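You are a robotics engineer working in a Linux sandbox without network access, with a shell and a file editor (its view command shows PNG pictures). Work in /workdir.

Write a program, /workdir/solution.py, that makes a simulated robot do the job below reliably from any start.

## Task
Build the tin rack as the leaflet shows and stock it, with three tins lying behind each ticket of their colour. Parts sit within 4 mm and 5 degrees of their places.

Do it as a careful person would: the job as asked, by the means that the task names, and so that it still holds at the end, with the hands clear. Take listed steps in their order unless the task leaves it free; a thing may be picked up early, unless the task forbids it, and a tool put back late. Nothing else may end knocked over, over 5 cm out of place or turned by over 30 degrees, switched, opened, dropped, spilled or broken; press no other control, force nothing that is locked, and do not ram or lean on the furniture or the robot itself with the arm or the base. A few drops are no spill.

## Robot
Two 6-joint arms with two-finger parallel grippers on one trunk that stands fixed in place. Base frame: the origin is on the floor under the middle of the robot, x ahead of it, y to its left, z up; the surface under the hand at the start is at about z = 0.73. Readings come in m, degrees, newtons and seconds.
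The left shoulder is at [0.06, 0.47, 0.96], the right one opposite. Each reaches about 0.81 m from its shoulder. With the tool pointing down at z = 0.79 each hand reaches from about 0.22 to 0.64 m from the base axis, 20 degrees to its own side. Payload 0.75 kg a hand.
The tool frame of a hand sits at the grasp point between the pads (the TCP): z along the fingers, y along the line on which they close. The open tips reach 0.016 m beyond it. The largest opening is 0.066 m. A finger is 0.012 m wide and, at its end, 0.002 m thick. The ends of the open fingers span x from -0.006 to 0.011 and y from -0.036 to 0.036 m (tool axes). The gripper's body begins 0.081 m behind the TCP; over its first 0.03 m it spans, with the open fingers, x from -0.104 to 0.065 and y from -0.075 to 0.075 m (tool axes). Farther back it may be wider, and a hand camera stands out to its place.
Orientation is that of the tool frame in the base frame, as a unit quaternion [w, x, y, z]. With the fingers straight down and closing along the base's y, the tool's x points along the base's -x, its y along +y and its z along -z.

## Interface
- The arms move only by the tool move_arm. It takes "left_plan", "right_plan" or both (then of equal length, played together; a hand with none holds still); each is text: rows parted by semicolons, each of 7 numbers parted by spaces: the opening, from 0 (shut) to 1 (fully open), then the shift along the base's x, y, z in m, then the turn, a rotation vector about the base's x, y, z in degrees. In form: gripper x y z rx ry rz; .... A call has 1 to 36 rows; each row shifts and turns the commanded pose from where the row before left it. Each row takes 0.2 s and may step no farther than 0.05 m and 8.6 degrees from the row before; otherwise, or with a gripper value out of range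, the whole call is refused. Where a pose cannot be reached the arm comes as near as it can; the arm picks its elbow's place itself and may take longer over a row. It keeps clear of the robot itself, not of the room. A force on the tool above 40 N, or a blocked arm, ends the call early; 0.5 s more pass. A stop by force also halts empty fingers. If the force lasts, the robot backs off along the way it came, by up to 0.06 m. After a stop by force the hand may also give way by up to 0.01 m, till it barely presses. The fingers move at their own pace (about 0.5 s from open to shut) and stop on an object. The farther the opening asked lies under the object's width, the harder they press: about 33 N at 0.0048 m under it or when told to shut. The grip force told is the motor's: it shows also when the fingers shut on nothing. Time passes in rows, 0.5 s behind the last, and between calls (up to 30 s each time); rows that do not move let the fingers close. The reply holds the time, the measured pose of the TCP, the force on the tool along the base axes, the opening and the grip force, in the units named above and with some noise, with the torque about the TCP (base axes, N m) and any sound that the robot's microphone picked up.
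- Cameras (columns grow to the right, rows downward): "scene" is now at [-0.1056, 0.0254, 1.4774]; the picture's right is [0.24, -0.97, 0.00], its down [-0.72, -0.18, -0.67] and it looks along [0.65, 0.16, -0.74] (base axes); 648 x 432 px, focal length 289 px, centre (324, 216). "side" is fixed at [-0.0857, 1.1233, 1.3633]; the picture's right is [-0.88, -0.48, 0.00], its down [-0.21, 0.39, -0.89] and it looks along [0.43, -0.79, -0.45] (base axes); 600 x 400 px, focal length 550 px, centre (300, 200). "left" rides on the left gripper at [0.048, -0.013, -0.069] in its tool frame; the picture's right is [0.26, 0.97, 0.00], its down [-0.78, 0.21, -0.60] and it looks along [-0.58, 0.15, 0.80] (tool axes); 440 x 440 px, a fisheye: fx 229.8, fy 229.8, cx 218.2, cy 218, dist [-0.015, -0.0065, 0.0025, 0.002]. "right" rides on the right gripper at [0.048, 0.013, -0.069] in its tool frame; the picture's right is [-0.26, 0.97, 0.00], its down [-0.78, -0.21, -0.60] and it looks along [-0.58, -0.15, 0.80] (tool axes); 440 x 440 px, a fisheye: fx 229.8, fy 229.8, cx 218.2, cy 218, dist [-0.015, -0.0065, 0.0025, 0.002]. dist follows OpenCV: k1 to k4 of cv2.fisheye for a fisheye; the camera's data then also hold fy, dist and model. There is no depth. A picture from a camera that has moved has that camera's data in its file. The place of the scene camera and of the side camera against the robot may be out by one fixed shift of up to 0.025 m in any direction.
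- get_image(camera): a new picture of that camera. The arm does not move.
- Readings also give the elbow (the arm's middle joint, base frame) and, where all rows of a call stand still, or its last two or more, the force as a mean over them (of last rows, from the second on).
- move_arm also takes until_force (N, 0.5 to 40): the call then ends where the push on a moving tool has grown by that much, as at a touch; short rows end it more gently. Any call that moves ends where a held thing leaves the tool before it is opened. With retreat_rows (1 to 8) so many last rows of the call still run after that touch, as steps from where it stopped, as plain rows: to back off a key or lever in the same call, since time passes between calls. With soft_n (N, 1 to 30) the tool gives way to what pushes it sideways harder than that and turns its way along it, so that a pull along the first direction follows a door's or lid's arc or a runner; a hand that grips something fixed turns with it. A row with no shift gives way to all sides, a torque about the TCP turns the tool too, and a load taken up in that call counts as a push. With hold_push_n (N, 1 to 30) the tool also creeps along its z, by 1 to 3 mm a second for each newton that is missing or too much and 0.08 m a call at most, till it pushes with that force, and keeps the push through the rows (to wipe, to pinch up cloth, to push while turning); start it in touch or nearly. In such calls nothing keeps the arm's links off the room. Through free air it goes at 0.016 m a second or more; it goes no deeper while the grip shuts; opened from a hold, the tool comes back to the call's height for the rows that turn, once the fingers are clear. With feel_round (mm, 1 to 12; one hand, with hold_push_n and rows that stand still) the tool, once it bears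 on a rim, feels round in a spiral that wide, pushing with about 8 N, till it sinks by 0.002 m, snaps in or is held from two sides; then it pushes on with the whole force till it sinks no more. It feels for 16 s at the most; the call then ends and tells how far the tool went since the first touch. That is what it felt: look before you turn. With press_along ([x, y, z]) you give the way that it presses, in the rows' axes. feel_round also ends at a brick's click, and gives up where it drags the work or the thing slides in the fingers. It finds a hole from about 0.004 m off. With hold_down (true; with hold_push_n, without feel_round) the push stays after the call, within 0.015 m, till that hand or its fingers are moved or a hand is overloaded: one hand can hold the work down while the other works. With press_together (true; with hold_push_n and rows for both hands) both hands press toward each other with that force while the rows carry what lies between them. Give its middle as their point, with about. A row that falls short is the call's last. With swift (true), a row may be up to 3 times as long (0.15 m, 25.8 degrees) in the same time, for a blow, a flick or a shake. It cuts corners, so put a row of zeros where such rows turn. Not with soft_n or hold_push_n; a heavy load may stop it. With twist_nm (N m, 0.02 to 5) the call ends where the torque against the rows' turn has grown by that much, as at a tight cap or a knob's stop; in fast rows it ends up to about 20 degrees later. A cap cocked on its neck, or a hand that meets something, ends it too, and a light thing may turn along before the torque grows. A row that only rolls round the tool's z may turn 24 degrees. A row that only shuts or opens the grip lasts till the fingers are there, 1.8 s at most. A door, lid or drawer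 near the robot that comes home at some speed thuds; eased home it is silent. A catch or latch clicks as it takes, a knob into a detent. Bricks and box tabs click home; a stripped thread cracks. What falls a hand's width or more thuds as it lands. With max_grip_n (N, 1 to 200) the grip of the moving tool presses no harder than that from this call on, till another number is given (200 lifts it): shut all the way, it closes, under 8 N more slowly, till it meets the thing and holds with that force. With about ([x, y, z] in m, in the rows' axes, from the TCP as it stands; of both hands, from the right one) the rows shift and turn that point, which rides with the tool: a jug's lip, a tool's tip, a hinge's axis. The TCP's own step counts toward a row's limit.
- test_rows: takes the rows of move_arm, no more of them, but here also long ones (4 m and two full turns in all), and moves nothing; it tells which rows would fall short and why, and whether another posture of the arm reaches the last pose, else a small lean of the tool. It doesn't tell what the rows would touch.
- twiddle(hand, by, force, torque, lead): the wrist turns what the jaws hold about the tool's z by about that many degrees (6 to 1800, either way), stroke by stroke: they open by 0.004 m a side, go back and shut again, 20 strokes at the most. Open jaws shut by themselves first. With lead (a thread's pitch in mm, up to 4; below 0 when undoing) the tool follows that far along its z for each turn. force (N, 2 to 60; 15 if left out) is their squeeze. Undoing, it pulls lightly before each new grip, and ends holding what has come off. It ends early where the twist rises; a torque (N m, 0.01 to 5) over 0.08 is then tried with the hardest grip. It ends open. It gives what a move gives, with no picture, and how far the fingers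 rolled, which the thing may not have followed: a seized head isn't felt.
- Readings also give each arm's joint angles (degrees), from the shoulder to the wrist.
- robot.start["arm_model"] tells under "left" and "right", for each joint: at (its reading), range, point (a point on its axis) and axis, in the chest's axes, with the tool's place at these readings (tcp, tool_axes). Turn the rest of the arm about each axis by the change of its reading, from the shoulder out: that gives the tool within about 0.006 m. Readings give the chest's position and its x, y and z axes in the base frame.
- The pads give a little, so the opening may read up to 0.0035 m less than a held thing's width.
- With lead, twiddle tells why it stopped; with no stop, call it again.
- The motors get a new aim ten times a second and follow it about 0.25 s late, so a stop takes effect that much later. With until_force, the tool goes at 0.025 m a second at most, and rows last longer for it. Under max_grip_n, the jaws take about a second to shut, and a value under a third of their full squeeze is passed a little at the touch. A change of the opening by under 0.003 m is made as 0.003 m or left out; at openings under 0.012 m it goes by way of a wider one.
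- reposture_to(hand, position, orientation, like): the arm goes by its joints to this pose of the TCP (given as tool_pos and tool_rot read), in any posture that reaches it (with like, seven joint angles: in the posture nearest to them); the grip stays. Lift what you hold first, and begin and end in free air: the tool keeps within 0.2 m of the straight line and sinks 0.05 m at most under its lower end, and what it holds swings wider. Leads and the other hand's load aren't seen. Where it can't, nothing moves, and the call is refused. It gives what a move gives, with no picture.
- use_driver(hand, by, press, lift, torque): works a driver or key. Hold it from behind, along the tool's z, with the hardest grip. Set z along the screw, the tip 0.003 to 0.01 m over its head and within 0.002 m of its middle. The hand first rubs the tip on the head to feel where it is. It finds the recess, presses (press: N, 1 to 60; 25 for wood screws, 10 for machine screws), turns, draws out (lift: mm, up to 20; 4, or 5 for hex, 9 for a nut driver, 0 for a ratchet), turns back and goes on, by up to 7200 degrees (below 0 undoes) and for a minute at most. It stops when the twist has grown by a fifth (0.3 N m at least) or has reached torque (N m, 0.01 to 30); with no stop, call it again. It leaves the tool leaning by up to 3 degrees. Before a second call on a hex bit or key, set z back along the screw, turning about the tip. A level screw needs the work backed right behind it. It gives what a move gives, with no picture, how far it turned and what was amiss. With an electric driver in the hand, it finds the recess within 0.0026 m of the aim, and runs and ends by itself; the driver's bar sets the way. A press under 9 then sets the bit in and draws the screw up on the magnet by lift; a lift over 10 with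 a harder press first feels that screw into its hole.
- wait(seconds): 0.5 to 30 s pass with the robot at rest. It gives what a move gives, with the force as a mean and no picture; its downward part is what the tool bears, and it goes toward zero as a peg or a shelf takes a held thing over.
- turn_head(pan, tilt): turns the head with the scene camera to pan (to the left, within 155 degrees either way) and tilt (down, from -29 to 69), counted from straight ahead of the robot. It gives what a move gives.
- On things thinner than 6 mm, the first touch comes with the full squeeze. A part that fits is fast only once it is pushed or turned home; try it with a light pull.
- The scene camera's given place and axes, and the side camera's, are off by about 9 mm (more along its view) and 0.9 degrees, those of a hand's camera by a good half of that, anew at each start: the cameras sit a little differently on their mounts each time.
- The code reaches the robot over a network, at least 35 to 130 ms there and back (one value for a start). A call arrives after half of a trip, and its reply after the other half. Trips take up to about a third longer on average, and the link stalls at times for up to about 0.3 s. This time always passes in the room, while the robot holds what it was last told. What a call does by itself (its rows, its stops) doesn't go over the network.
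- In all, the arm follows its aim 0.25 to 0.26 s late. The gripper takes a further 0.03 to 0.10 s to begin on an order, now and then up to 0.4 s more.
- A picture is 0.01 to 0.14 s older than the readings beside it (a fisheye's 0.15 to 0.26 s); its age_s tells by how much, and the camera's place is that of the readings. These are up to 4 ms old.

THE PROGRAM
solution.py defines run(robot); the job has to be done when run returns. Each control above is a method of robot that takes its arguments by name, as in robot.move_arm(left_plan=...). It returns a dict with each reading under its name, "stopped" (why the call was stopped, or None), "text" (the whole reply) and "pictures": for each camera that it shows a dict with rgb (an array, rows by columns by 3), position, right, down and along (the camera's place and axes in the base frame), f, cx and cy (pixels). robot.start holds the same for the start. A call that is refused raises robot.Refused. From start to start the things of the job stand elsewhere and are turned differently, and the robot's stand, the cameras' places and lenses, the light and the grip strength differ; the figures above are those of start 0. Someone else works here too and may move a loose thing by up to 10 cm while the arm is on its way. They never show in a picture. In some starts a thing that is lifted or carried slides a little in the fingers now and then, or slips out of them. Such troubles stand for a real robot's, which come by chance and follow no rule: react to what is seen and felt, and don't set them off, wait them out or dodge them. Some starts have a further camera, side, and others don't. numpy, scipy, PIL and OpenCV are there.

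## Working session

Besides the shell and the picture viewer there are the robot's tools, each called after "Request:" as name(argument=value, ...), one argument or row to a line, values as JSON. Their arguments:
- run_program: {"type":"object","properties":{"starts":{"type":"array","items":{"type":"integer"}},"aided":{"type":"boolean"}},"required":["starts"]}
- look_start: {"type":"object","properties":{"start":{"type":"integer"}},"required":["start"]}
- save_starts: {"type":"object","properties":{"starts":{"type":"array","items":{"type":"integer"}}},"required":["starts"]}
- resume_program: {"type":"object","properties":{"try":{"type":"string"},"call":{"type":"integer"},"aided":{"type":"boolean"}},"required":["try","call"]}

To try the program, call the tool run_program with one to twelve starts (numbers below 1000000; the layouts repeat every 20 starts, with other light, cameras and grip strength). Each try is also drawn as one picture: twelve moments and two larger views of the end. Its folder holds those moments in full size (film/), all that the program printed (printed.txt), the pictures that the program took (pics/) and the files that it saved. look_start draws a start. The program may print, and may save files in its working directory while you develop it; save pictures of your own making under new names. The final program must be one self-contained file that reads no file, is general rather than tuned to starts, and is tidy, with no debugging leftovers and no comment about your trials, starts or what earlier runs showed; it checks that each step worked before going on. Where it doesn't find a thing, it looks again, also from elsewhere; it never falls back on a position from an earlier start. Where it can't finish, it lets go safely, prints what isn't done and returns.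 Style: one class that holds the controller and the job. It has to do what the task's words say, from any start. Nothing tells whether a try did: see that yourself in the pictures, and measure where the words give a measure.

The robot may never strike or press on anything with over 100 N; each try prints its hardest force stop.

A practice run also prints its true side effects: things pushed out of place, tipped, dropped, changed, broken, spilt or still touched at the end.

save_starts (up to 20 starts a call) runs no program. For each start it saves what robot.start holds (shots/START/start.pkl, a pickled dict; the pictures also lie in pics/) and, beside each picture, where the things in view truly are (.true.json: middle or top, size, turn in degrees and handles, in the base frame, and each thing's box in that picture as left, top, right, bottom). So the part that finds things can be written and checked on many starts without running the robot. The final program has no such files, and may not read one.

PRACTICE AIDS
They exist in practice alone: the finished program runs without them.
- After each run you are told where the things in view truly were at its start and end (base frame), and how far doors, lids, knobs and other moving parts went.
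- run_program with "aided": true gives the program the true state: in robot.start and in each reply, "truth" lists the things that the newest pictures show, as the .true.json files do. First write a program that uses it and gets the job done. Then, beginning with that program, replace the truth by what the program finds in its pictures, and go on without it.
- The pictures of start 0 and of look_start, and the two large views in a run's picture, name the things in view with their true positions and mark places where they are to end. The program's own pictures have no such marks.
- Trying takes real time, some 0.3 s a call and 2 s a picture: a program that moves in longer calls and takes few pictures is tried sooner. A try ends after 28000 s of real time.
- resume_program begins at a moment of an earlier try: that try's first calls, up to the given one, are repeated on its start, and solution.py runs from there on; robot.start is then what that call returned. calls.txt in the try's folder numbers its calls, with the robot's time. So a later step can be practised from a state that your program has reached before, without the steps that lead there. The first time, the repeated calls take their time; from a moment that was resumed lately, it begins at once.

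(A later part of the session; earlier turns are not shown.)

```bash
cd /workdir; cat src/10_geometry.py src/20_shapes.py
```

```text
"""Builds the tin rack and stocks it, with two arms and their cameras."""
from itertools import product
from types import SimpleNamespace

import cv2
import numpy as np
from scipy.optimize import linear_sum_assignment
from scipy.spatial import ConvexHull
from scipy.spatial.distance import cdist
from scipy.spatial.transform import Rotation

MM = 1e-3
DEG = np.pi / 180
HANDS = ("left", "right")
OTHER = {"left": "right", "right": "left"}


# ---------------------------------------------------------------- rigid motions

def shift(x=0.0, y=0.0, z=0.0):
    """A translation; the arguments may be arrays."""
    x, y, z = np.broadcast_arrays(x, y, z)
    T = np.broadcast_to(np.eye(4), x.shape + (4, 4)).copy()
    T[..., 0, 3], T[..., 1, 3], T[..., 2, 3] = x, y, z
    return T


def turn(axis, angle):
    """A rotation about the axis 0, 1 or 2; the angle may be an array."""
    angle = np.asarray(angle, float)
    i, j = (axis + 1) % 3, (axis + 2) % 3
    T = np.broadcast_to(np.eye(4), angle.shape + (4, 4)).copy()
    T[..., i, i] = T[..., j, j] = np.cos(angle)
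    T[..., j, i] = np.sin(angle)
    T[..., i, j] = -np.sin(angle)
    return T


def at(x, y, z, yaw=0):
    """A level pose, from mm and degrees."""
    return shift(x * MM, y * MM, z * MM) @ turn(2, yaw * DEG)


def inv(T):
    out = T.copy()
    out[..., :3, :3] = np.swapaxes(T[..., :3, :3], -1, -2)
    out[..., :3, 3] = -(out[..., :3, :3] @ T[..., :3, 3:])[..., 0]
    return out


def apply(T, points):
    return np.asarray(points) @ np.swapaxes(T[..., :3, :3], -1, -2) + (
        T[:3, 3] if T.ndim == 2 else T[..., None, :3, 3])


def to_pose(step):
    """The pose made of a shift and a rotation vector."""
    T = shift(*step[:3])
    T[:3, :3] = Rotation.from_rotvec(step[3:]).as_matrix()
    return T


def to_step(T):
    return np.r_[T[:3, 3], Rotation.from_matrix(T[:3, :3]).as_rotvec()]


def difference(A, B):
    """Shift and rotation vector, in the outer axes, that take pose A to pose B."""
    return np.r_[B[:3, 3] - A[:3, 3], Rotation.from_matrix(B[:3, :3] @ A[:3, :3].T).as_rotvec()]


def moved(A, step):
    """The pose A after a shift and a turn about its own origin, both in the outer axes."""
    T = to_pose(step) @ A
    T[:3, 3] = A[:3, 3] + step[:3]
    return T


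def blend(A, B, share):
    return moved(A, difference(A, B) * share)


def adjoint(T):
    """Takes a small shift and turn from the frame T to the outer frame."""
    A = np.kron(np.eye(2), T[:3, :3])
    A[:3, 3:] = np.cross(T[:3, 3], T[:3, :3].T).T
    return A


def unit(v):
    v = np.asarray(v, float)
    return v / (np.linalg.norm(v, axis=-1, keepdims=True) + 1e-12)


# ---------------------------------------------------------------- the arms

UPPER_ARM = (0.06, 0.3)
FOREARM = 0.3
WRIST_TO_TCP = 0.1997
JOINT_AXES = (2, 1, 1, 2, 1, 2)
JOINT_LOW = np.array([-170, -100, 24, -165, 10, -170]) * DEG
JOINT_HIGH = np.array([170, 69, 172, 165, 122, 170]) * DEG
REAL_JOINTS = [0, 1, 3, 4, 5, 6]
FULL_GAP = 0.066
PAD = np.array([3, 0, 10]) * MM

# How far each joint trails its command, as a first guess and how sure that is: by an offset,
# by the lever of the hand's weight, by a load's torque, by friction, and by friction under weight.
LAG = np.array([[0, 0, 0.3, 0.30, 0], [0, 2.5, 0.32, 0.12, 1.38], [0, 2.0, 0.25, 0.14, 0.8],
                [0, 5.2, 0.6, 0.16, 0], [0, 2.0, 0.6, 0.12, 0], [0, 0, 0.6, 0.30, 0]]) * DEG
LAG_DOUBT = np.array([0.12, 0.4, 0.1, 0.08, 0.2]) * DEG
STICK_SLIP = 0.25 * DEG


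def links(shoulder, q):
    """The frames after each of the six joints; the last one is the tool's."""
    q = np.asarray(q)
    steps = (shift(*shoulder), np.eye(4), shift(UPPER_ARM[0], 0, UPPER_ARM[1]),
             shift(z=FOREARM), np.eye(4), shift(z=WRIST_TO_TCP))
    frames, T = [], np.eye(4)
    for j, axis in enumerate(JOINT_AXES):
        T = T @ steps[j] @ turn(axis, q[..., j])
        frames.append(T)
    return frames


def forward(shoulder, q):
    return links(shoulder, q)[-1]


def jacobian(shoulder, q):
    """Shift and turn of the tool, in the base axes, for a turn of each joint."""
    frames = links(shoulder, q)
    axes = np.array([T[:3, axis] for T, axis in zip(frames, JOINT_AXES)])
    levers = frames[-1][:3, 3] - np.array([T[:3, 3] for T in frames])
    return np.vstack([np.cross(axes, levers).T, axes.T])


def inverse(shoulder, T):
    """Joint angles with the elbow up and the wrist bent down, and the wrist's distance."""
    d = T[..., :3, 3] - WRIST_TO_TCP * T[..., :3, 2] - shoulder
    reach = np.linalg.norm(d, axis=-1)
    a, b, offset = np.hypot(*UPPER_ARM), FOREARM, np.arctan2(*UPPER_ARM)
    bend = np.arccos(np.clip((reach ** 2 - a * a - b * b) / (2 * a * b), -1, 1))
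    q1 = np.arctan2(d[..., 1], d[..., 0])
    q2 = (np.arctan2(np.hypot(d[..., 0], d[..., 1]), d[..., 2]) - offset
          - np.arctan2(b * np.sin(bend), a + b * np.cos(bend)))
    q3 = offset + bend
    W = inv(turn(2, q1) @ turn(1, q2 + q3)) @ T
    q4 = np.arctan2(W[..., 1, 2], W[..., 0, 2])
    q5 = np.arccos(np.clip(W[..., 2, 2], -1, 1))
    q6 = np.arctan2(W[..., 2, 1], -W[..., 2, 0])
    return np.stack([q1, q2, q3, q4, q5, q6], -1), reach


def rise(shoulder, q, point):
    """How far a point of the tool's frame rises with a turn of each joint."""
    J = jacobian(shoulder, q)
    return J[2] + np.cross(J[3:].T, forward(shoulder, q)[:3, :3] @ point)[:, 2]


def hand_pose(position, yaw=0.0, pitch=0.0, roll=0.0):
    """A tool pose with the fingers down, then leant back, leant sideways and turned (degrees)."""
    return (shift(*position) @ turn(2, yaw * DEG) @ turn(0, roll * DEG)
            @ turn(1, (180 - pitch) * DEG))


# ---------------------------------------------------------------- shapes
# Sizes are in mm. A part's x runs along it, its z up, and the fingers close along its y.

PLANES = 14
TABLE = 0.73
TRAY_FLOOR = 4
BASE_TOP = 16
POCKET_DEPTH = 12
TAB_DEPTH = 10
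TICKET_DEPTH = 14
LANES = {"red": 81, "green": 0, "blue": -81}
SLOTS = (121.5, 40.5, -40.5, -121.5)
TIN_RADIUS = 27


def edge(a, b, face1, face2, dark=0, smooth=0, group=-1):
    """An edge from a to b; the faces are vectors across its two sides.

    dark is 1 where face 1 is the darker one and -1 where face 2 is. A smooth edge
    shows only as an outline. Edges of one group share their error in a picture.
    """
    return np.r_[np.r_[a, b, face1, face2] * MM, dark, smooth, group]


def extruded(outline, half):
    return [(x, y, z) for x, z in outline for y in (-half, half)]


def cuboid(xs, ys, zs):
    return [(x, y, z) for x in xs for y in ys for z in zs]


def prism_edges(outline, half):
    """The edges of an outline in x and z that is drawn out along y."""
    outline = np.array(outline, float)
    after = np.roll(outline, -1, 0)
    sense = np.sign(np.sum(outline[:, 0] * after[:, 1] - outline[:, 1] * after[:, 0]))
    edges = []
    for z, a, b in zip(np.roll(outline, 1, 0), outline, after):
        dx, dz = unit(b - a) * 8 * sense
        for y in (-half, half):
            edges.append(edge((a[0], y, a[1]), (b[0], y, b[1]), (-dz, 0, dx), (0, -2 * y, 0)))
        edges.append(edge((a[0], -half, a[1]), (a[0], half, a[1]),
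                          np.insert(b - a, 1, 0), np.insert(z - a, 1, 0)))
    return edges


def marking(corners, dark=0):
    """The edges of a rectangle that is painted on a face or sunk into it."""
    c = np.array(corners, float)
    edges = []
    for i in range(4):
        across = c[i - 1] - c[i]
        edges.append(edge(c[i], c[(i + 1) % 4], unit(across) * min(8, np.linalg.norm(across)),
                          -8 * unit(across), dark))
    return edges


def rectangle(x0, x1, y0, y1, z):
    return [(x0, y0, z), (x1, y0, z), (x1, y1, z), (x0, y1, z)]


def patch(xs, ys, zs, colour, count=8):
    """Points on a grid that have one colour."""
    axes = [np.unique(np.linspace(v[0], v[-1], count)) for v in (xs, ys, zs)]
    return [(p, colour) for p in cuboid(*axes)]


def make_shape(edges, solids, colours=(), spacing=12, middle=(0, 0, 0), tilts=(0,), yaws=range(-39, 40, 3), **facts):
    """Edges to see, convex solids that hide and collide, points on their skin, and the ways to lie on the table.

    What can be slid about has a wall to hold it by: the fingertips' pose there, and its thickness.
    """
    planes, skin = [], []
    for corners in solids:
        hull = ConvexHull(np.array(corners, float))
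        faces = np.unique(hull.equations.round(6), axis=0) * [1, 1, 1, MM]
        planes.append(np.resize(faces, (PLANES, 4)))
        for a, b, c in hull.points[hull.simplices]:
            n = int(max(np.linalg.norm(v) for v in (a - b, b - c, c - a)) / spacing) + 1
            i, j = np.triu_indices(n + 1)
            skin.append(a + np.outer(i / n, b - a) + np.outer(1 - j / n, c - a))
    skin = np.vstack([np.vstack(solids)] + skin)
    first = np.unique(np.round(skin / spacing), axis=0, return_index=True)[1]
    skin = skin[np.union1d(first, np.arange(sum(map(len, solids))))]
    edges = np.array(edges).reshape(-1, 15)
    edges[:, 14] = np.where(edges[:, 14] < 0, np.arange(len(edges)), edges[:, 14])
    rests = turn(0, np.array(tilts) * DEG) @ shift(*np.array(middle) * -MM)
    rests[:, 2, 3] -= apply(rests, skin * MM)[..., 2].min(1)
    return SimpleNamespace(
        edges=edges, planes=np.array(planes), skin=skin * MM, middle=np.array(middle) * MM, rests=rests, yaws=yaws,
        bounds=np.array([(np.min(s, 0), np.max(s, 0)) for s in solids], float) * MM,
        spots=np.array([p for p, _ in colours], float).reshape(-1, 3) * MM,
        colours=[c for _, c in colours], **facts)


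def make_part(edges, solids, colours, pads, spacing=12, **facts):
    """A shape that is carried; pads lists where the fingers may hold it, as (x, z, cost).

    Fallen on its side, it is held edgewise at one of its spans: (x, z, slant of the closing line, width).
    The hand may lean along it by the pitches, and sideways by the rolls, each with its cost.
    It comes free of its tray after a lift, and can catch on the rack at the ledges' heights.
    """
    usual = dict(pitches=range(-90, 91, 15), rolls={roll: roll ** 2 / 10 for roll in range(-15, 16, 5)},
                 turnover=np.eye(4), lift=45, tilts=(0, 30, -30, 60, -60, 90, -90), yaws=range(0, 360, 4))
    return make_shape(edges, solids, colours, spacing, pads=pads, **{**usual, **facts})


def ramp_top(x):
    return 16.8 + (x + 95.5) * 0.1803


def divider_top(x):
    return np.interp(x, (-106.7, -94.7, 76.5), (40.1, 52.1, 85.7))


def base_shape():
    outline = [(-123.7, 0), (120, 0), (120, BASE_TOP), (-123.7, BASE_TOP)]
    edges = prism_edges(outline, 135)
    edges.append(edge((-112.4, -135, BASE_TOP), (-112.4, 135, BASE_TOP), (8, 0, 0), (-8, 0, 0), 1))
    for y in LANES.values():
        edges += marking(rectangle(-108, 108, y - 25.5, y + 25.5, BASE_TOP))
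    for y in SLOTS:
        for x in (-65, 45):
            edges += marking(rectangle(x - 20.5, x + 20.5, y - 3.3, y + 3.3, BASE_TOP), 1)
    colours = (patch((-100, 110), (-125, 125), (BASE_TOP,), "brown")
               + patch((-118,), (-125, 125), (BASE_TOP,), "white", 24)
               + patch((-140,), (-125, 125), (0,), "wood", 12)
               + patch((-100, 110), (-146,), (0,), "wood") + patch((-100, 110), (146,), (0,), "wood"))
    return make_shape(edges, [extruded(outline, 135)], colours, 40, wall=(at(-116, 0, 8, 90), 15.7))


def tray_shape(first_clip):
    edges, x, y = [], 174.5, 139.2
    for z, inset in ((9, 0), (0, 1)):
        corners = np.array(rectangle(inset - x, x - inset, inset - y, y - inset, z), float)
        for i in range(4):
            a, b = corners[i], corners[(i + 1) % 4]
            along, inward = 16 * unit(b - a), 8 * unit(corners[i - 1] - a)
            edges.append(edge(a + along, b - along, inward, (0, 0, 9 - 2 * z), 1, 1))
    colours = patch((8 - x, x - 8), (8 - y, y - 8), (TRAY_FLOOR,), "teal", 16)
    for side in (-1, 1):
        colours += patch((-x, x), (side * (y + 12),), (0,), "wood", 12)
        for end in (-1, 1):
            colours += patch((end * (x + 15), end * (x + 70)), (side * (y - 25), side * (y - 8)), (0,), "not teal", 3)
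    clips = [cuboid((first_clip, 163), ys, (0, 30)) for ys in ((72, 88), (-68, -52))]
    return make_shape(edges, [cuboid((2 - x, x - 2), (2 - y, y - 2), (0, TRAY_FLOOR))] + clips, colours, 60)


def leaflet_shape():
    half, top = 210, (110, 275)
    sheet = [(0, -half, 0), (0, half, 0), (top[0], half, top[1]), (top[0], -half, top[1])]
    colours = [((top[0] * s, y, top[1] * s), "white")
               for s in (0.04, 0.1, 0.3, 0.5) for y in np.linspace(12 - half, half - 12, 16)]
    colours += patch((-15,), (-half, half), (0,), "wood", 24)
    for side in (-1, 1):
        colours += patch((0, 40), (side * (half + 20),), (0,), "wood", 6)
    return make_shape(marking(sheet, -1), [extruded([(0, 0), top, (top[0] + 60, 0)], half)], colours, 80)


def ramp_shape():
    wedge = [(-95.5, ramp_top(-95.5)), (107.5, ramp_top(107.5)), (107.5, 2.7)]
    lip = [(-107.5, 2.7), (-107.5, 58), (-95.5, 58)]
    edges = prism_edges(lip + wedge, 25) + marking(rectangle(-102.9, -100.1, -20.5, 20.5, 54), 1)
    solids = [extruded(wedge + [(-95.5, 2.7)], 25), extruded(lip + [(-95.5, 2.7)], 25)]
    colours = [((x, y, ramp_top(x)), "wood") for x in np.linspace(-80, 100, 8) for y in (-17, 17)]
    pads = [(x, ramp_top(x) - depth, cost) for x in np.arange(-26.5, 66, 13) for depth, cost in ((15, 0), (8, 0.3))]
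    spans = [(x, (ramp_top(x) + 2.7) / 2, -5.1, ramp_top(x) - 2) for x in (-25, 0, 25, 50)]
    return make_part(edges, solids, colours, pads, spans=spans, width=50, middle=(12.5, 0, 20), weight=2.2,
                     lift=30, ledges=[POCKET_DEPTH], tilts=(0, 90, -90), rolls={0: 0, -5: 0.8, 5: 0.8, -10: 3, 10: 3},
                     wall=(at(-101.5, 0, 37, 90), 12))


def divider_shape():
    front = [(-106.7, 0), (-106.7, 40.1), (-94.7, 52.1), (76.5, 85.7), (92.8, 85.7), (95.75, 80.7)]
    floor = [(95.75, 67.7), (102.45, 67.7)]
    back = [(102.45, 80.7), (105.4, 85.7), (116.3, 85.7), (116.3, 0)]
    tabs = [[(x + 20, 0), (x + 20, 1 - TAB_DEPTH), (x - 20, 1 - TAB_DEPTH), (x - 20, 0)] for x in (45, -65)]
    pieces = [front + [(95.75, 0)], floor + [(90, 0), (108, 0)], back + [(102.45, 0)]] + tabs
    colours = [((x, 0, divider_top(x)), "wood") for x in np.linspace(-90, 85, 10)]
    pads = [(x, divider_top(x) - depth, cost) for x in range(-85, 76, 20) for depth, cost in ((22, 0), (11, 0.25))]
    return make_part(prism_edges(front + floor + back + tabs[0] + tabs[1], 3), [extruded(p, 3) for p in pieces],
                     colours, pads, spans=[(45, -10, 90, 40), (-91, 26.4, -5.6, 53.5)], width=6, middle=(15, 0, 35),
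                     weight=0.6, ledges=[TAB_DEPTH], wall=(at(5, 0, 46), 6))


def header_shape():
    outline, half = [(133.5, 0), (133.5, 56.5), (-133.5, 56.5), (-133.5, 0)], 3.33
    for x in SLOTS[::-1]:
        outline += [(x - 5.5, 0), (x - half, 6), (x - half, 17.5), (x + half, 17.5), (x + half, 6), (x + 5.5, 0)]
    label = [(-100, -3.2, 35.8), (100, -3.2, 35.8), (100, -3.2, 53), (-100, -3.2, 53)]
    solids = [cuboid((-133.5, 133.5), (-3, 3), (17.5, 56.5))]
    solids += [cuboid(xs, (-3, 3), (0, 30))
               for xs in ((-133.5, -127), (-116, -46), (-35, 35), (46, 116), (127, 133.5))]
    pads = [(x, 56.5 - depth, cost) for x in range(-100, 101, 20) for depth, cost in ((18, 0), (9, 0.25))]
    colours = patch((-120, 120), (-3.2,), (26,), "wood", 10)
    return make_part(prism_edges(outline, 3) + marking(label, 1), solids, colours, pads,
                     spans=[(x, 28.2, 0, 56.5) for x in (-65, -15, 15, 65)], width=6, middle=(0, 0, 29),
                     weight=0.5, ledges=[35.5, 18], wall=(at(0, 0, 32), 6))


def ticket_shape():
    outline = [(-20, 36), (-20, 5), (-17, 0), (17, 0), (20, 5), (20, 36)]
    colours = sum((patch((-14, 14), (y,), (15, 21), "label", 3) for y in (-1.1, 1.1)), [])
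    pads = [(x, z, cost + abs(x) / 60) for x in (-13, 0, 13) for z, cost in ((30, 0), (33, 0.5))]
    spans = [(0, 14, 90, 40), (-9, 18, 0, 36), (9, 18, 0, 36)]
    return make_part(prism_edges(outline, 1), [extruded(outline, 1)], colours, pads, 8, spans=spans,
                     width=2, middle=(0, 0, 18), weight=0.03, lift=35, ledges=[TICKET_DEPTH],
                     pitches=range(-90, 91, 10), yaws=range(0, 180, 12))


def tin_shape():
    angles = np.arange(24) * 15 * DEG
    ring = np.c_[0 * angles, np.cos(angles), np.sin(angles)] * TIN_RADIUS
    x = np.array([1.0, 0, 0])
    edges = []
    for z, a, b in zip(np.roll(ring, 1, 0), ring, np.roll(ring, -1, 0)):
        edges.append(edge(a - 30 * x, a + 30 * x, b - a, z - a, smooth=1, group=len(edges)))
        for k, end in enumerate((-x, x)):
            edges.append(edge(a + 35 * end, b + 35 * end, -8 * end, -0.3 * a, group=1 + 3 * k))
            edges.append(edge(a + 24 * end, b + 24 * end, -8 * end, 3 * end, 1, group=2 + 3 * k))
            edges.append(edge(a + 26.6 * end, b + 26.6 * end, 3.5 * end, -3 * end, 1, group=3 + 3 * k))
    colours = [(a + s * x, "label") for a in ring[::2] for s in (-21, -12, 0, 12, 21)]
    return make_part(edges, [np.vstack([ring[::2] - 35 * x, ring[::2] + 35 * x])], colours,
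                     [(0, -2, 0), (-15, -2, 0.1), (15, -2, 0.1)], spans=[], width=54, middle=(0, 0, 0), weight=1.7,
                     pitches=range(-45, 46, 15), rolls={roll: (roll / 50) ** 2 for roll in range(-40, 41, 10)},
                     turnover=turn(0, np.pi), lift=30, ledges=[48], tilts=(0,), yaws=range(-180, 0, 9))


def finger_shape(side):
    corners = [(x, side * y, z) for z, xs, thick in ((16, (-3, 9), 2.5), (-45, (-24, 30), 30), (-81, (-19, 24), 30))
               for x in xs for y in (0, thick)]
    return make_shape([], [corners], spacing=7)


def palm_shape():
    return make_shape([], [cuboid((-20, 25), (-75, 75), (-97, -76)), cuboid((-104, -55), (-25, 25), (-130, -90)),
                           cuboid((-55, 28), (-30, 30), (-135, -97)), cuboid((-28, 28), (-30, 30), (-225, -135))],
                      spacing=16)


SHAPES = {
    "base": base_shape(), "leaflet": leaflet_shape(),
    "parts tray": tray_shape(74), "tins tray": tray_shape(95),
    "ramp": ramp_shape(), "divider": divider_shape(), "header": header_shape(),
    "ticket": ticket_shape(), "tin": tin_shape(),
}
TRAY_RIM = make_shape([], [cuboid(xs, ys, (0, 80)) for side in (-1, 1) for xs, ys in (
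    ((side * 171, side * 172), (-137, 137)), ((-172, 172), (side * 136, side * 137)))], spacing=5000)
FINGERS = {side: finger_shape(side) for side in (-1, 1)}
PALM = palm_shape()
LENS = make_shape([], [cuboid((-12, 12), (-12, 12), (-14, 9)), cuboid((-30, 5), (-10, 10), (-40, -14))], spacing=10)
LENS_PLACE = np.array([48, 0, -69]) * MM
HAND_BALLS = ((3, 3, 10, 8), (3, 5, -5, 13), (3, 8, -25, 20), (3, 10, -50, 28), (2, 0, -87, 26), (2, 50, -87, 26),
              (48, 13, -72, 17), (32, 0, -97, 22), (-80, 0, -110, 32), (-35, 0, -116, 28), (0, 0, -150, 38),
              (0, 0, -200, 38))
FOREARM_LINK = make_shape([], [cuboid((-27, 27), (-32, 32), (-25, 300))], spacing=40)
UPPER_LINK = make_shape([], [cuboid((-25, 45), (-45, 45), (-30, 325))], spacing=60)
MOUNTS = [[(60 + 115 * np.cos(angle), y + 115 * np.sin(angle), z) for angle in np.arange(8) * 45 * DEG for z in (0, 1020)]
          for y in (-470, 470)]
ROOM = make_shape([], [cuboid((-300, 190), (-900, 900), (0, 840)), cuboid((0, 1500), (-1500, 1500), (0, 730)), *MOUNTS],
                  spacing=5000)

# What each tray holds, and where.
KIT = {
    "parts tray": [("ramp", at(78 * i - 135.3, 21, TRAY_FLOOR, -90)) for i in range(3)]
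    + [("ticket", at(78 * i - 135.3, -119, TRAY_FLOOR)) for i in range(3)]
    + [("divider", at(36 * i + 81.7, 4.4, TRAY_FLOOR + TAB_DEPTH, -90)) for i in range(3)],
    "tins tray": [("tin", at(84 * i - 134.6, 90 * j + 0.6, TRAY_FLOOR + TIN_RADIUS, -90))
                  for i in range(3) for j in (1, 0, -1)]
    + [("header", at(102, 0.6, TRAY_FLOOR + 0.4, -90)), ("divider", at(150.3, 5.4, TRAY_FLOOR + TAB_DEPTH, -90))],
}
```

```bash
cd /workdir; cat src/30_vision.py src/40_estimate.py
```

```text
# ---------------------------------------------------------------- pictures

DIRECTIONS = 12
TABLE_WOOD = np.array([160.0, 123, 76])


def make_view(picture, camera):
    image = cv2.GaussianBlur(picture["rgb"].astype(np.float32), (0, 0), 0.6)
    centre, dist = np.array([picture["cx"], picture["cy"]]), picture.get("dist")
    rows, columns = np.mgrid[:image.shape[0], :image.shape[1]]
    usable = np.zeros(image.shape[:2], bool)
    usable[4:-4, 4:-4] = True
    if dist is not None:
        usable &= np.hypot(columns - centre[0], rows - centre[1]) < picture["f"]
    return SimpleNamespace(camera=camera, image=image, usable=usable, focal=picture["f"],
                           centre=centre, dist=dist, maps={})


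def camera_pose(picture):
    T = shift(*picture["position"])
    T[:3, :3] = Rotation.from_matrix(np.c_[picture["right"], picture["down"], picture["along"]]).as_matrix()
    return T


def project(view, points):
    """The pixels of points in the camera's frame."""
    if view.dist is None:
        return points[..., :2] / np.maximum(points[..., 2:], 1e-3) * view.focal + view.centre
    radius = np.hypot(points[..., 0], points[..., 1]) + 1e-12
    angle = np.arctan2(radius, points[..., 2])
    scale = view.focal * angle * np.polyval([*view.dist[::-1], 1], angle ** 2) / radius
    return points[..., :2] * scale[..., None] + view.centre


def pixel_index(view, pixels):
    height, width = view.usable.shape
    index = np.rint(pixels).astype(int)
    return np.clip(index[..., 1], 0, height - 1), np.clip(index[..., 0], 0, width - 1)


def hidden(eye, points, planes, growth):
    """Which points lie behind one of the convex solids, each grown by its amount."""
    if not len(points):
        return np.zeros(0, bool)
    at_eye = planes[..., :3] @ eye + planes[..., 3] - growth[:, None]
    at_point = (points @ planes[..., :3].reshape(-1, 3).T).reshape(len(points), *at_eye.shape)
    at_point += planes[..., 3] - growth[:, None]
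    i, j = np.nonzero(~((at_point > 0) & (at_eye > 0)).any(2))
    a, b = at_eye[j], at_point[i, j]
    crossing = a / np.where(a == b, 1e-12, a - b)
    through = np.where(a > 0, crossing, 0).max(1) < np.where(b > 0, crossing, 1).min(1)
    return np.bincount(i[through], minlength=len(points)) > 0


def edge_samples(view, shape, T, step):
    """Points along the edges that would show of a shape at pose T in the camera's frame."""
    E = shape.edges
    a, middle, b = (project(view, apply(T, E[:, :3] + s * (E[:, 3:6] - E[:, :3]))) for s in (0, 0.5, 1))
    length = np.linalg.norm(a - middle, axis=1) + np.linalg.norm(b - middle, axis=1)
    count = np.minimum(length / step + np.arange(len(E)) * 0.618 % 1, 200 / step).astype(int)
    which = np.repeat(np.arange(len(E)), count)
    share = (np.arange(len(which)) - np.repeat(np.cumsum(count) - count, count) + 1) / (count[which] + 1)
    E = E[which]
    along = E[:, 3:6] - E[:, :3]
    points = E[:, :3] + along * share[:, None]
    pixels = project(view, apply(T, points))
    tangent = unit(project(view, apply(T, points + 0.01 * along)) - pixels)
    normals = np.c_[-tangent[:, 1], tangent[:, 0]]
    w1, w2 = (np.sum((project(view, apply(T, points + E[:, k:k + 3])) - pixels) * normals, 1) for k in (6, 9))
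    keep = np.where(w1 * w2 > 0, np.maximum(abs(w1), abs(w2)) > 1.5,
                    (np.minimum(abs(w1), abs(w2)) > 2.2) & (E[:, 13] == 0))
    keep &= view.usable[pixel_index(view, pixels)]
    return points[keep], normals[keep], (-E[:, 12] * np.sign(w1))[keep], E[keep, 14].astype(int)


def find_edges(view, pixels, normals, polarity, reach, spread):
    """How far along its normal each sample's edge lies in the picture, and how clear it is."""
    offsets = np.arange(-reach - 1, reach + 1.01, 0.5)
    tangents = np.c_[normals[:, 1], -normals[:, 0]]
    strips = []
    for side in (-1.3, 0, 1.3):
        grid = ((pixels + side * tangents)[:, None] + normals[:, None] * offsets[:, None]).astype(np.float32)
        strips.append(cv2.remap(view.image, grid[..., 0], grid[..., 1], cv2.INTER_CUBIC,
                                borderMode=cv2.BORDER_REPLICATE))
    profile = sum(strips) / 3
    level = profile.mean((1, 2))[:, None] + 30
    slope = profile[:, 2:] - profile[:, :-2]
    size = np.linalg.norm(slope, axis=2) / level
    sideways = np.linalg.norm(strips[2] - strips[0], axis=2)[:, 1:-1] / 2.6 / level
    allowed = (slope.sum(2) * polarity[:, None] >= 0) & (sideways < 0.45 * size) & (size > 0.03)
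    inner = size[:, 1:-1]
    peak = (inner >= size[:, :-2]) & (inner > size[:, 2:]) & allowed[:, 1:-1]
    clear = peak * inner / (inner + 0.08)
    best = (clear * np.exp(-0.5 * (offsets[2:-2] / spread) ** 2)).argmax(1)
    rows = np.arange(len(best))
    before, top, after = (size[rows, best + k] for k in range(3))
    fraction = np.clip(0.5 * (before - after) / np.minimum(before - 2 * top + after, -1e-9), -0.5, 0.5)
    return offsets[best + 2] + 0.5 * fraction, clear[rows, best]


def edge_maps(view, blur):
    """For each direction, how near an edge of that direction is to each pixel."""
    if not view.maps:
        light = np.log(cv2.GaussianBlur(view.image, (0, 0), 0.7) + 25)
        gx, gy = (cv2.Sobel(light, cv2.CV_32F, *order, scale=1 / 8) for order in ((1, 0), (0, 1)))
        xx, yy, xy = (gx * gx).sum(2), (gy * gy).sum(2), (gx * gy).sum(2)
        strength = (xx + yy) / (xx + yy + 0.05 ** 2) * view.usable
        doubled = np.arctan2(2 * xy, xx - yy)
        view.maps[0] = [(strength * np.exp(4 * (np.cos(doubled - 2 * np.pi * k / DIRECTIONS) - 1))).astype(np.float32)
                        for k in range(DIRECTIONS)]
    if blur not in view.maps:
        kernel = np.ones((2 * int(0.7 * blur) + 1,) * 2, np.uint8)
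        soft = [cv2.GaussianBlur(cv2.dilate(m, kernel), (0, 0), 0.6 * blur) for m in view.maps[0]]
        view.maps[blur] = np.array(soft)
    return view.maps[blur]


def direction_index(normals):
    return np.rint(np.arctan2(normals[:, 1], normals[:, 0]) / np.pi * DIRECTIONS).astype(int) % DIRECTIONS


def overall(matches):
    """The count of edge points and the share of them that matched, over several things."""
    counts, shares = np.array(list(matches.values())).T
    return counts.sum(), counts @ shares / max(counts.sum(), 1)


def filling(view, likeness, pixels):
    """How far the inside of an outline, given by its pixels, has the wanted colour."""
    inside = pixels + 0.35 * (pixels.mean(-2, keepdims=True) - pixels)
    return np.minimum(likeness[pixel_index(view, inside)].mean(-1) + 0.15, 1)


def colour_maps(image, wood):
    """How well each pixel fits each colour, given the colour of the table's wood."""
    balanced = image * (np.array([0.70, 0.54, 0.33]) / wood) ** 0.6 / np.max(wood) ** 0.4 * 0.87
    hue, saturation, value = cv2.split(cv2.cvtColor(balanced.astype(np.float32), cv2.COLOR_RGB2HSV))

    def tinted(middle, width):
        away = (hue - middle + 180) % 360 - 180
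        return np.exp(-(away / width) ** 4) * np.clip(4 * saturation - 0.6, 0, 1) * np.clip(12 * value - 0.8, 0, 1)

    maps = {"red": tinted(358, 17), "green": tinted(105, 38), "teal": tinted(172, 22), "blue": tinted(222, 26)}
    light = np.clip((value - 0.48) / 0.14, 0, 1)
    maps["brown"] = tinted(22, 14) * (1 - light * np.clip((hue - 25) / 6, 0, 1))
    maps["wood"] = tinted(37, 16) * light * (1 - maps["brown"])
    maps["white"] = np.clip((0.36 - saturation) / 0.15, 0, 1) * light
    maps["not teal"] = 1 - maps["teal"]
    maps["label"] = np.maximum.reduce([maps[colour] for colour in LANES])
    return maps


# ---------------------------------------------------------------- collisions

NEAR = 0.03


def solids(things):
    """The convex solids of (name, shape, pose) triples, with their bounding boxes."""
    middles = np.vstack([apply(T, shape.bounds.mean(1)) for _, shape, T in things])
    halves = np.vstack([np.ptp(shape.bounds, axis=1) / 2 @ abs(T[:3, :3]).T for _, shape, T in things])
    return SimpleNamespace(
        planes=np.vstack([shape.planes @ inv(T) for _, shape, T in things]),
        names=np.array([name for name, shape, _ in things for _ in shape.planes]),
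        low=middles - halves - NEAR, high=middles + halves + NEAR)


def skin(things):
    return np.vstack([apply(T, shape.skin) for _, shape, T in things])


def clearance(points, obstacles):
    """The least distance from each cloud of points to the solids, up to NEAR; below zero inside them."""
    flat = points.reshape(-1, 3)
    x, y, z = np.ascontiguousarray(flat.T)
    gaps = np.full(len(flat), NEAR)
    near = ((obstacles.low < (x.max(), y.max(), z.max())) & (obstacles.high > (x.min(), y.min(), z.min()))).all(1)
    for planes, low, high in zip(obstacles.planes[near], obstacles.low[near], obstacles.high[near]):
        i = np.flatnonzero((z < high[2]) & (x > low[0]) & (x < high[0]) & (y > low[1]) & (y < high[1]))
        gaps[i] = np.minimum(gaps[i], (planes[:, :3] @ flat[i].T + planes[:, 3:]).max(0))
    return gaps.reshape(points.shape[:-1]).min(-1)


# ---------------------------------------------------------------- grasps

def make_grasps(shape):
    """The ways to hold a part: the tool's and the pads' poses on it, widths, costs, and which two fit together."""
    holds = [(at(x, 0, z), shape.width, cost, shape.pitches) for x, z, cost in shape.pads]
    height = max(11 - shape.width / 2, shape.width / 2 - 15)
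    holds += [(at(x, side * height, z) @ turn(1, slant * DEG) @ turn(0, -side * 90 * DEG), width, 2, range(-45, 46, 15))
              for x, z, slant, width in shape.spans for side in (-1, 1)]
    grasps = []
    for pads, width, cost, pitches in holds:
        lever = (pads[0, 3] - shape.middle[0]) / MM
        grasps += [(pads @ hand_pose((0, 0, 0), yaw, pitch) @ shift(*-PAD), pads, width * MM,
                    cost + (lever * shape.weight / 90) ** 2 + (lever / 110) ** 2 + 0.4 * (pitch / 60) ** 2)
                   for yaw, pitch in product((0, 180), pitches)]
    body, part = skin([("", PALM, np.eye(4)), ("", LENS, shift(*LENS_PLACE))]), solids([("", shape, np.eye(4))])
    poses, pads, widths, costs = map(np.array, zip(*(grasp for grasp in grasps
                                                     if clearance(apply(grasp[0], body), part) > 8 * MM)))
    balls = np.array([[(x, side * (y + width / MM / 2 * (z > -60)), z, r) for x, y, z, r in HAND_BALLS
                       for side in (-1, 1)] for width in widths]) * MM
    first, second = (apply(T @ poses, balls[..., :3]) for T in (np.eye(4), shape.turnover))
    reach = balls[0, :, 3:] + balls[..., 3].ravel() + 2 * MM
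    apart = [(cdist(centres, second.reshape(-1, 3)) > reach).reshape(len(centres), len(poses), -1).all((0, 2))
             for centres in first]
    return SimpleNamespace(poses=poses, pads=pads, widths=widths, costs=costs, apart=np.array(apart))


def opened(width):
    """How far the fingers open to go round something of this width."""
    return np.minimum(width + np.where(width < 10 * MM, 16, 12) * MM, FULL_GAP)


def edgewise(grasps):
    return abs(grasps[..., 1, 1]) < 0.7


def rolled(grasps, angle):
    """The grasps with the hand leant sideways about the pads, by degrees."""
    pads = shift(*np.moveaxis(apply(grasps, PAD[None])[..., 0, :], -1, 0))
    return pads @ turn(0, np.asarray(angle) * DEG) @ inv(pads) @ grasps


def raised(T, height):
    return shift(z=height) @ T


def approach(tool):
    """Where the hand waits before it takes hold, and where it goes after letting go."""
    return raised(tool, 0.03) @ shift(z=-0.025)


# ---------------------------------------------------------------- the controller and the job

def spread(shifts, turns):
    """Six standard deviations, from mm and degrees."""
    return np.r_[np.broadcast_to(shifts, 3) * MM, np.broadcast_to(turns, 3) * DEG]


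def alike(A, B, shifts, turns):
    """Whether two poses lie within so many mm and degrees of each other."""
    return np.linalg.norm(difference(A, B) / spread(shifts, turns)) < 1


ARM_ERROR = np.array([1.0, 1.5, 1.5, 2.2, 2.2, 2.5]) * DEG
ARM_DRIFT = spread(0.9, 0.25)
SLIDE = spread((1.5, 0, 1.5), (0, 1.5, 0))
WOBBLE = spread(0.1, 0.15)
NUDGE = spread((1.5, 1.5, 0), (0, 0, 0.5))
GOOD_MATCH = 0.35
HANDOVER = 1.2
BACK_OFF = 0.05
RELEASE = 9 * MM
PUSH = 7 * MM


def seats(kind):
    """The places of a kind of part on the base, from left to right."""
    floor = BASE_TOP - POCKET_DEPTH
    return {"ramp": [at(0, y, floor) for y in LANES.values()],
            "divider": [at(0, y, BASE_TOP) for y in SLOTS],
            "header": [at(99.1, 0, BASE_TOP + 50.2, -90)],
            "ticket": [at(-101.5, y, floor + 58 - TICKET_DEPTH, -90) for y in LANES.values()]}[kind]


def tin_seat(colour, row):
    x = -95.5 + TIN_RADIUS * (1 + 1.968 * row)
    return at(x, LANES[colour], BASE_TOP - POCKET_DEPTH + ramp_top(x) + 1.016 * TIN_RADIUS, -90)


class RackBuilder:
    """Keeps one Kalman filter over the arms' errors and all things' poses, and does the job by it."""

    def __init__(self, robot):
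        self.robot = robot
        self.reply = robot.start
        self.random = np.random.default_rng(0)
        self.covariance = np.zeros((0, 0))
        self.frames, self.arms, self.things = {}, {}, {}
        self.seated, self.views = {}, {}
        self.grasps = {kind: make_grasps(shape) for kind, shape in SHAPES.items() if hasattr(shape, "pads")}
        self.head = camera_pose(robot.start["pictures"]["scene"])
        self.add_frame("scene camera", "head", np.eye(4), spread(14, 0.7))
        for hand in HANDS:
            self.add_arm(hand)

    # ------------------------------------------------------------ the estimate

    def add_states(self, deviations):
        size = len(self.covariance)
        self.covariance = np.pad(self.covariance, (0, 6))
        self.covariance[size:, size:] = np.diag(deviations ** 2)
        return slice(size, size + 6)

    def add_frame(self, name, parent, local, deviations):
        self.frames[name] = SimpleNamespace(parent=parent, local=local, index=self.add_states(deviations))

    def add_thing(self, name, kind, parent, local, deviations):
        self.add_frame(name, parent, local, deviations)
        self.things[name] = SimpleNamespace(kind=kind, shape=SHAPES[kind], votes=dict.fromkeys(LANES, 0.0),
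                                            origin=self.pose(name), doubtful=False, misses=0, searches=0)

    def add_arm(self, hand):
        start = self.robot.start
        model = start["arm_model"][hand]
        shoulder = np.array(model["point"][1]) + start["chest position"]
        angles = inverse(shoulder, self.read_pose(hand))[0]
        signs = np.sign(np.sum(jacobian(shoulder, angles)[3:].T * np.array(model["axis"])[REAL_JOINTS], 1))
        mount = inv(self.read_pose(hand)) @ camera_pose(start["pictures"][hand])
        self.arms[hand] = SimpleNamespace(
            shoulder=shoulder, signs=signs, mount=mount, angles=angles, aim=self.read_pose(hand),
            lag=LAG.copy(), lag_doubt=np.tile(np.diag(LAG_DOUBT ** 2), (6, 1, 1)),
            error=np.zeros(6), index=self.add_states(ARM_ERROR), opening=FULL_GAP, gap=FULL_GAP,
            held=None, width=0.0)
        self.add_frame(hand, hand + " arm", np.eye(4), ARM_DRIFT)
        self.add_frame(hand + " camera", hand, mount, spread(3.5, 0.35))

    def pose(self, name):
        if name is None:
            return np.eye(4)
        if name == "head":
            return self.head
        if name.endswith(" arm"):
            hand = name.split()[0]
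            return forward(self.arms[hand].shoulder, self.joints(hand))
        return self.pose(self.frames[name].parent) @ self.frames[name].local

    def joints(self, hand):
        return self.arms[hand].angles + self.arms[hand].error

    def sensitivity(self, name):
        """How a frame moves, about the base's origin, with each state of the filter."""
        if name in self.frames:
            J = self.sensitivity(self.frames[name].parent)
            J[:, self.frames[name].index] = adjoint(self.pose(name))
            return J
        J = np.zeros((6, len(self.covariance)))
        if name and name.endswith(" arm"):
            hand = name.split()[0]
            arm = self.arms[hand]
            J[:, arm.index] = adjoint(shift(*self.pose(name)[:3, 3])) @ jacobian(arm.shoulder, self.joints(hand))
        return J

    def uncertainty(self, name, against):
        """The standard deviations of one frame against another, in its own axes."""
        J = adjoint(inv(self.pose(name))) @ (self.sensitivity(name) - self.sensitivity(against))
        return np.sqrt(np.diag(J @ self.covariance @ J.T))

    def remember(self):
        return ({name: frame.local for name, frame in self.frames.items()},
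                {hand: arm.error for hand, arm in self.arms.items()})

    def correct(self, memory, change):
        """Sets the estimate to a remembered one, changed by a vector of the filter's states."""
        steps = change.reshape(-1, 6)
        moves = shift(*steps[:, :3].T)
        moves[:, :3, :3] = Rotation.from_rotvec(steps[:, 3:]).as_matrix()
        for name, frame in self.frames.items():
            frame.local = memory[0][name] @ moves[frame.index.start // 6]
        for hand, arm in self.arms.items():
            arm.error = memory[1][hand] + change[arm.index]

    def snapshot(self):
        return self.remember(), self.covariance.copy()

    def go_back(self, snapshot):
        self.correct(snapshot[0], np.zeros(len(self.covariance)))
        self.covariance = snapshot[1].copy()

    def loosen(self, name, deviations, pivot=np.eye(4)):
        """Admits that a frame may have shifted along, and turned about, the axes of a pivot on it."""
        A, index = adjoint(pivot), self.frames[name].index
        self.covariance[index, index] += A @ np.diag(deviations ** 2) @ A.T

    def fade(self, name, share):
        index = self.frames[name].index
        self.covariance[index] *= share
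        self.covariance[:, index] *= share

    def hang(self, name, parent, symmetry=np.eye(4)):
        """Makes a thing ride on another frame from now on, where it is and as surely as it is known."""
        frame, T, F = self.frames[name], self.pose(name) @ symmetry, np.eye(len(self.covariance))
        F[frame.index] = adjoint(inv(T)) @ (self.sensitivity(name) - self.sensitivity(parent))
        self.covariance = F @ self.covariance @ F.T
        frame.parent, frame.local = parent, inv(self.pose(parent)) @ T

    def assume(self, name, local, deviations, axes=range(6), pivot=np.eye(4)):
        """Puts a thing at a pose on its parent along some of a pivot's six axes, whatever was known of them."""
        frame, chosen = self.frames[name], np.isin(range(6), axes)
        step = to_step(inv(local @ pivot) @ frame.local @ pivot)
        frame.local = local @ pivot @ to_pose(step * ~chosen) @ inv(pivot)
        F = np.eye(len(self.covariance))
        F[frame.index, frame.index] = adjoint(pivot) @ np.diag(~chosen) @ adjoint(inv(pivot))
        self.covariance = F @ self.covariance @ F.T
        self.loosen(name, deviations * chosen, pivot)

    def read_pose(self, hand):
        T = shift(*self.reply[hand + "_tool_pos"])
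        T[:3, :3] = Rotation.from_quat(np.roll(self.reply[hand + "_tool_rot"], -1)).as_matrix()
        return T

    def read_angles(self, hand):
        """The coarse joint readings, sharpened by the reading of the tool's pose."""
        arm, precision = self.arms[hand], spread(0.1, 0.07)
        angles = np.array(self.reply[hand + "_joint angles"])[REAL_JOINTS] * DEG * arm.signs
        J = jacobian(arm.shoulder, angles) / precision[:, None]
        miss = difference(forward(arm.shoulder, angles), self.read_pose(hand)) / precision
        return angles + np.linalg.solve(J.T @ J + np.eye(6) / (0.05 * DEG) ** 2, J.T @ miss)

    def take_reply(self, reply):
        """Reads the arms; what is known of a hand's own drift fades as it moves."""
        self.reply = reply
        for hand, arm in self.arms.items():
            before, arm.angles = arm.angles, self.read_angles(hand)
            arm.gap = reply[hand + "_finger_gap"]
            way = np.linalg.norm(arm.angles - before)
            if way > 0.3 * DEG:
                share = 0.97 * np.exp(-way / (90 * DEG))
                self.frames[hand].local = to_pose(share * to_step(self.frames[hand].local))
                self.fade(hand, share)
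                self.loosen(hand, ARM_DRIFT * np.sqrt(1 - share ** 2))

    def hand_pieces(self, hand, tool, gap):
        """The two fingers, the palm and the lens of a hand, as (name, shape, pose)."""
        lens = shift(*self.arms[hand].mount[:3, 3])
        pieces = [("finger", FINGERS[side], tool @ shift(y=side * gap / 2)) for side in (-1, 1)]
        return pieces + [("palm", PALM, tool), (hand + " lens", LENS, tool @ lens)]

    def arm_pieces(self, hand, joints=None, gap=None):
        arm = self.arms[hand]
        frames = links(arm.shoulder, self.joints(hand) if joints is None else joints)
        tool = frames[5] @ self.frames[hand].local
        return self.hand_pieces(hand, tool, arm.gap if gap is None else gap) + [
            ("arm", FOREARM_LINK, frames[2]), ("arm", UPPER_LINK, frames[1])]

    def thing_pieces(self, without=()):
        return [(name, thing.shape, self.pose(name)) for name, thing in self.things.items() if name not in without]

    def family(self, name):
        """A thing and all that is known to stand on it."""
        return [name] + [other for other, thing in self.things.items()
                         if self.frames[other].parent == name and not thing.doubtful]

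    def middle(self, name):
        return apply(self.pose(name), self.things[name].shape.middle)

    def holder(self, name):
        return next((hand for hand, arm in self.arms.items() if arm.held == name), None)

    def pads_on(self, hand, name):
        """The frame between a hand's pads, in a thing's frame."""
        return inv(self.pose(name)) @ self.pose(hand) @ shift(*PAD)

    def colour(self, name):
        votes = self.things[name].votes
        return max(votes, key=votes.get)
```

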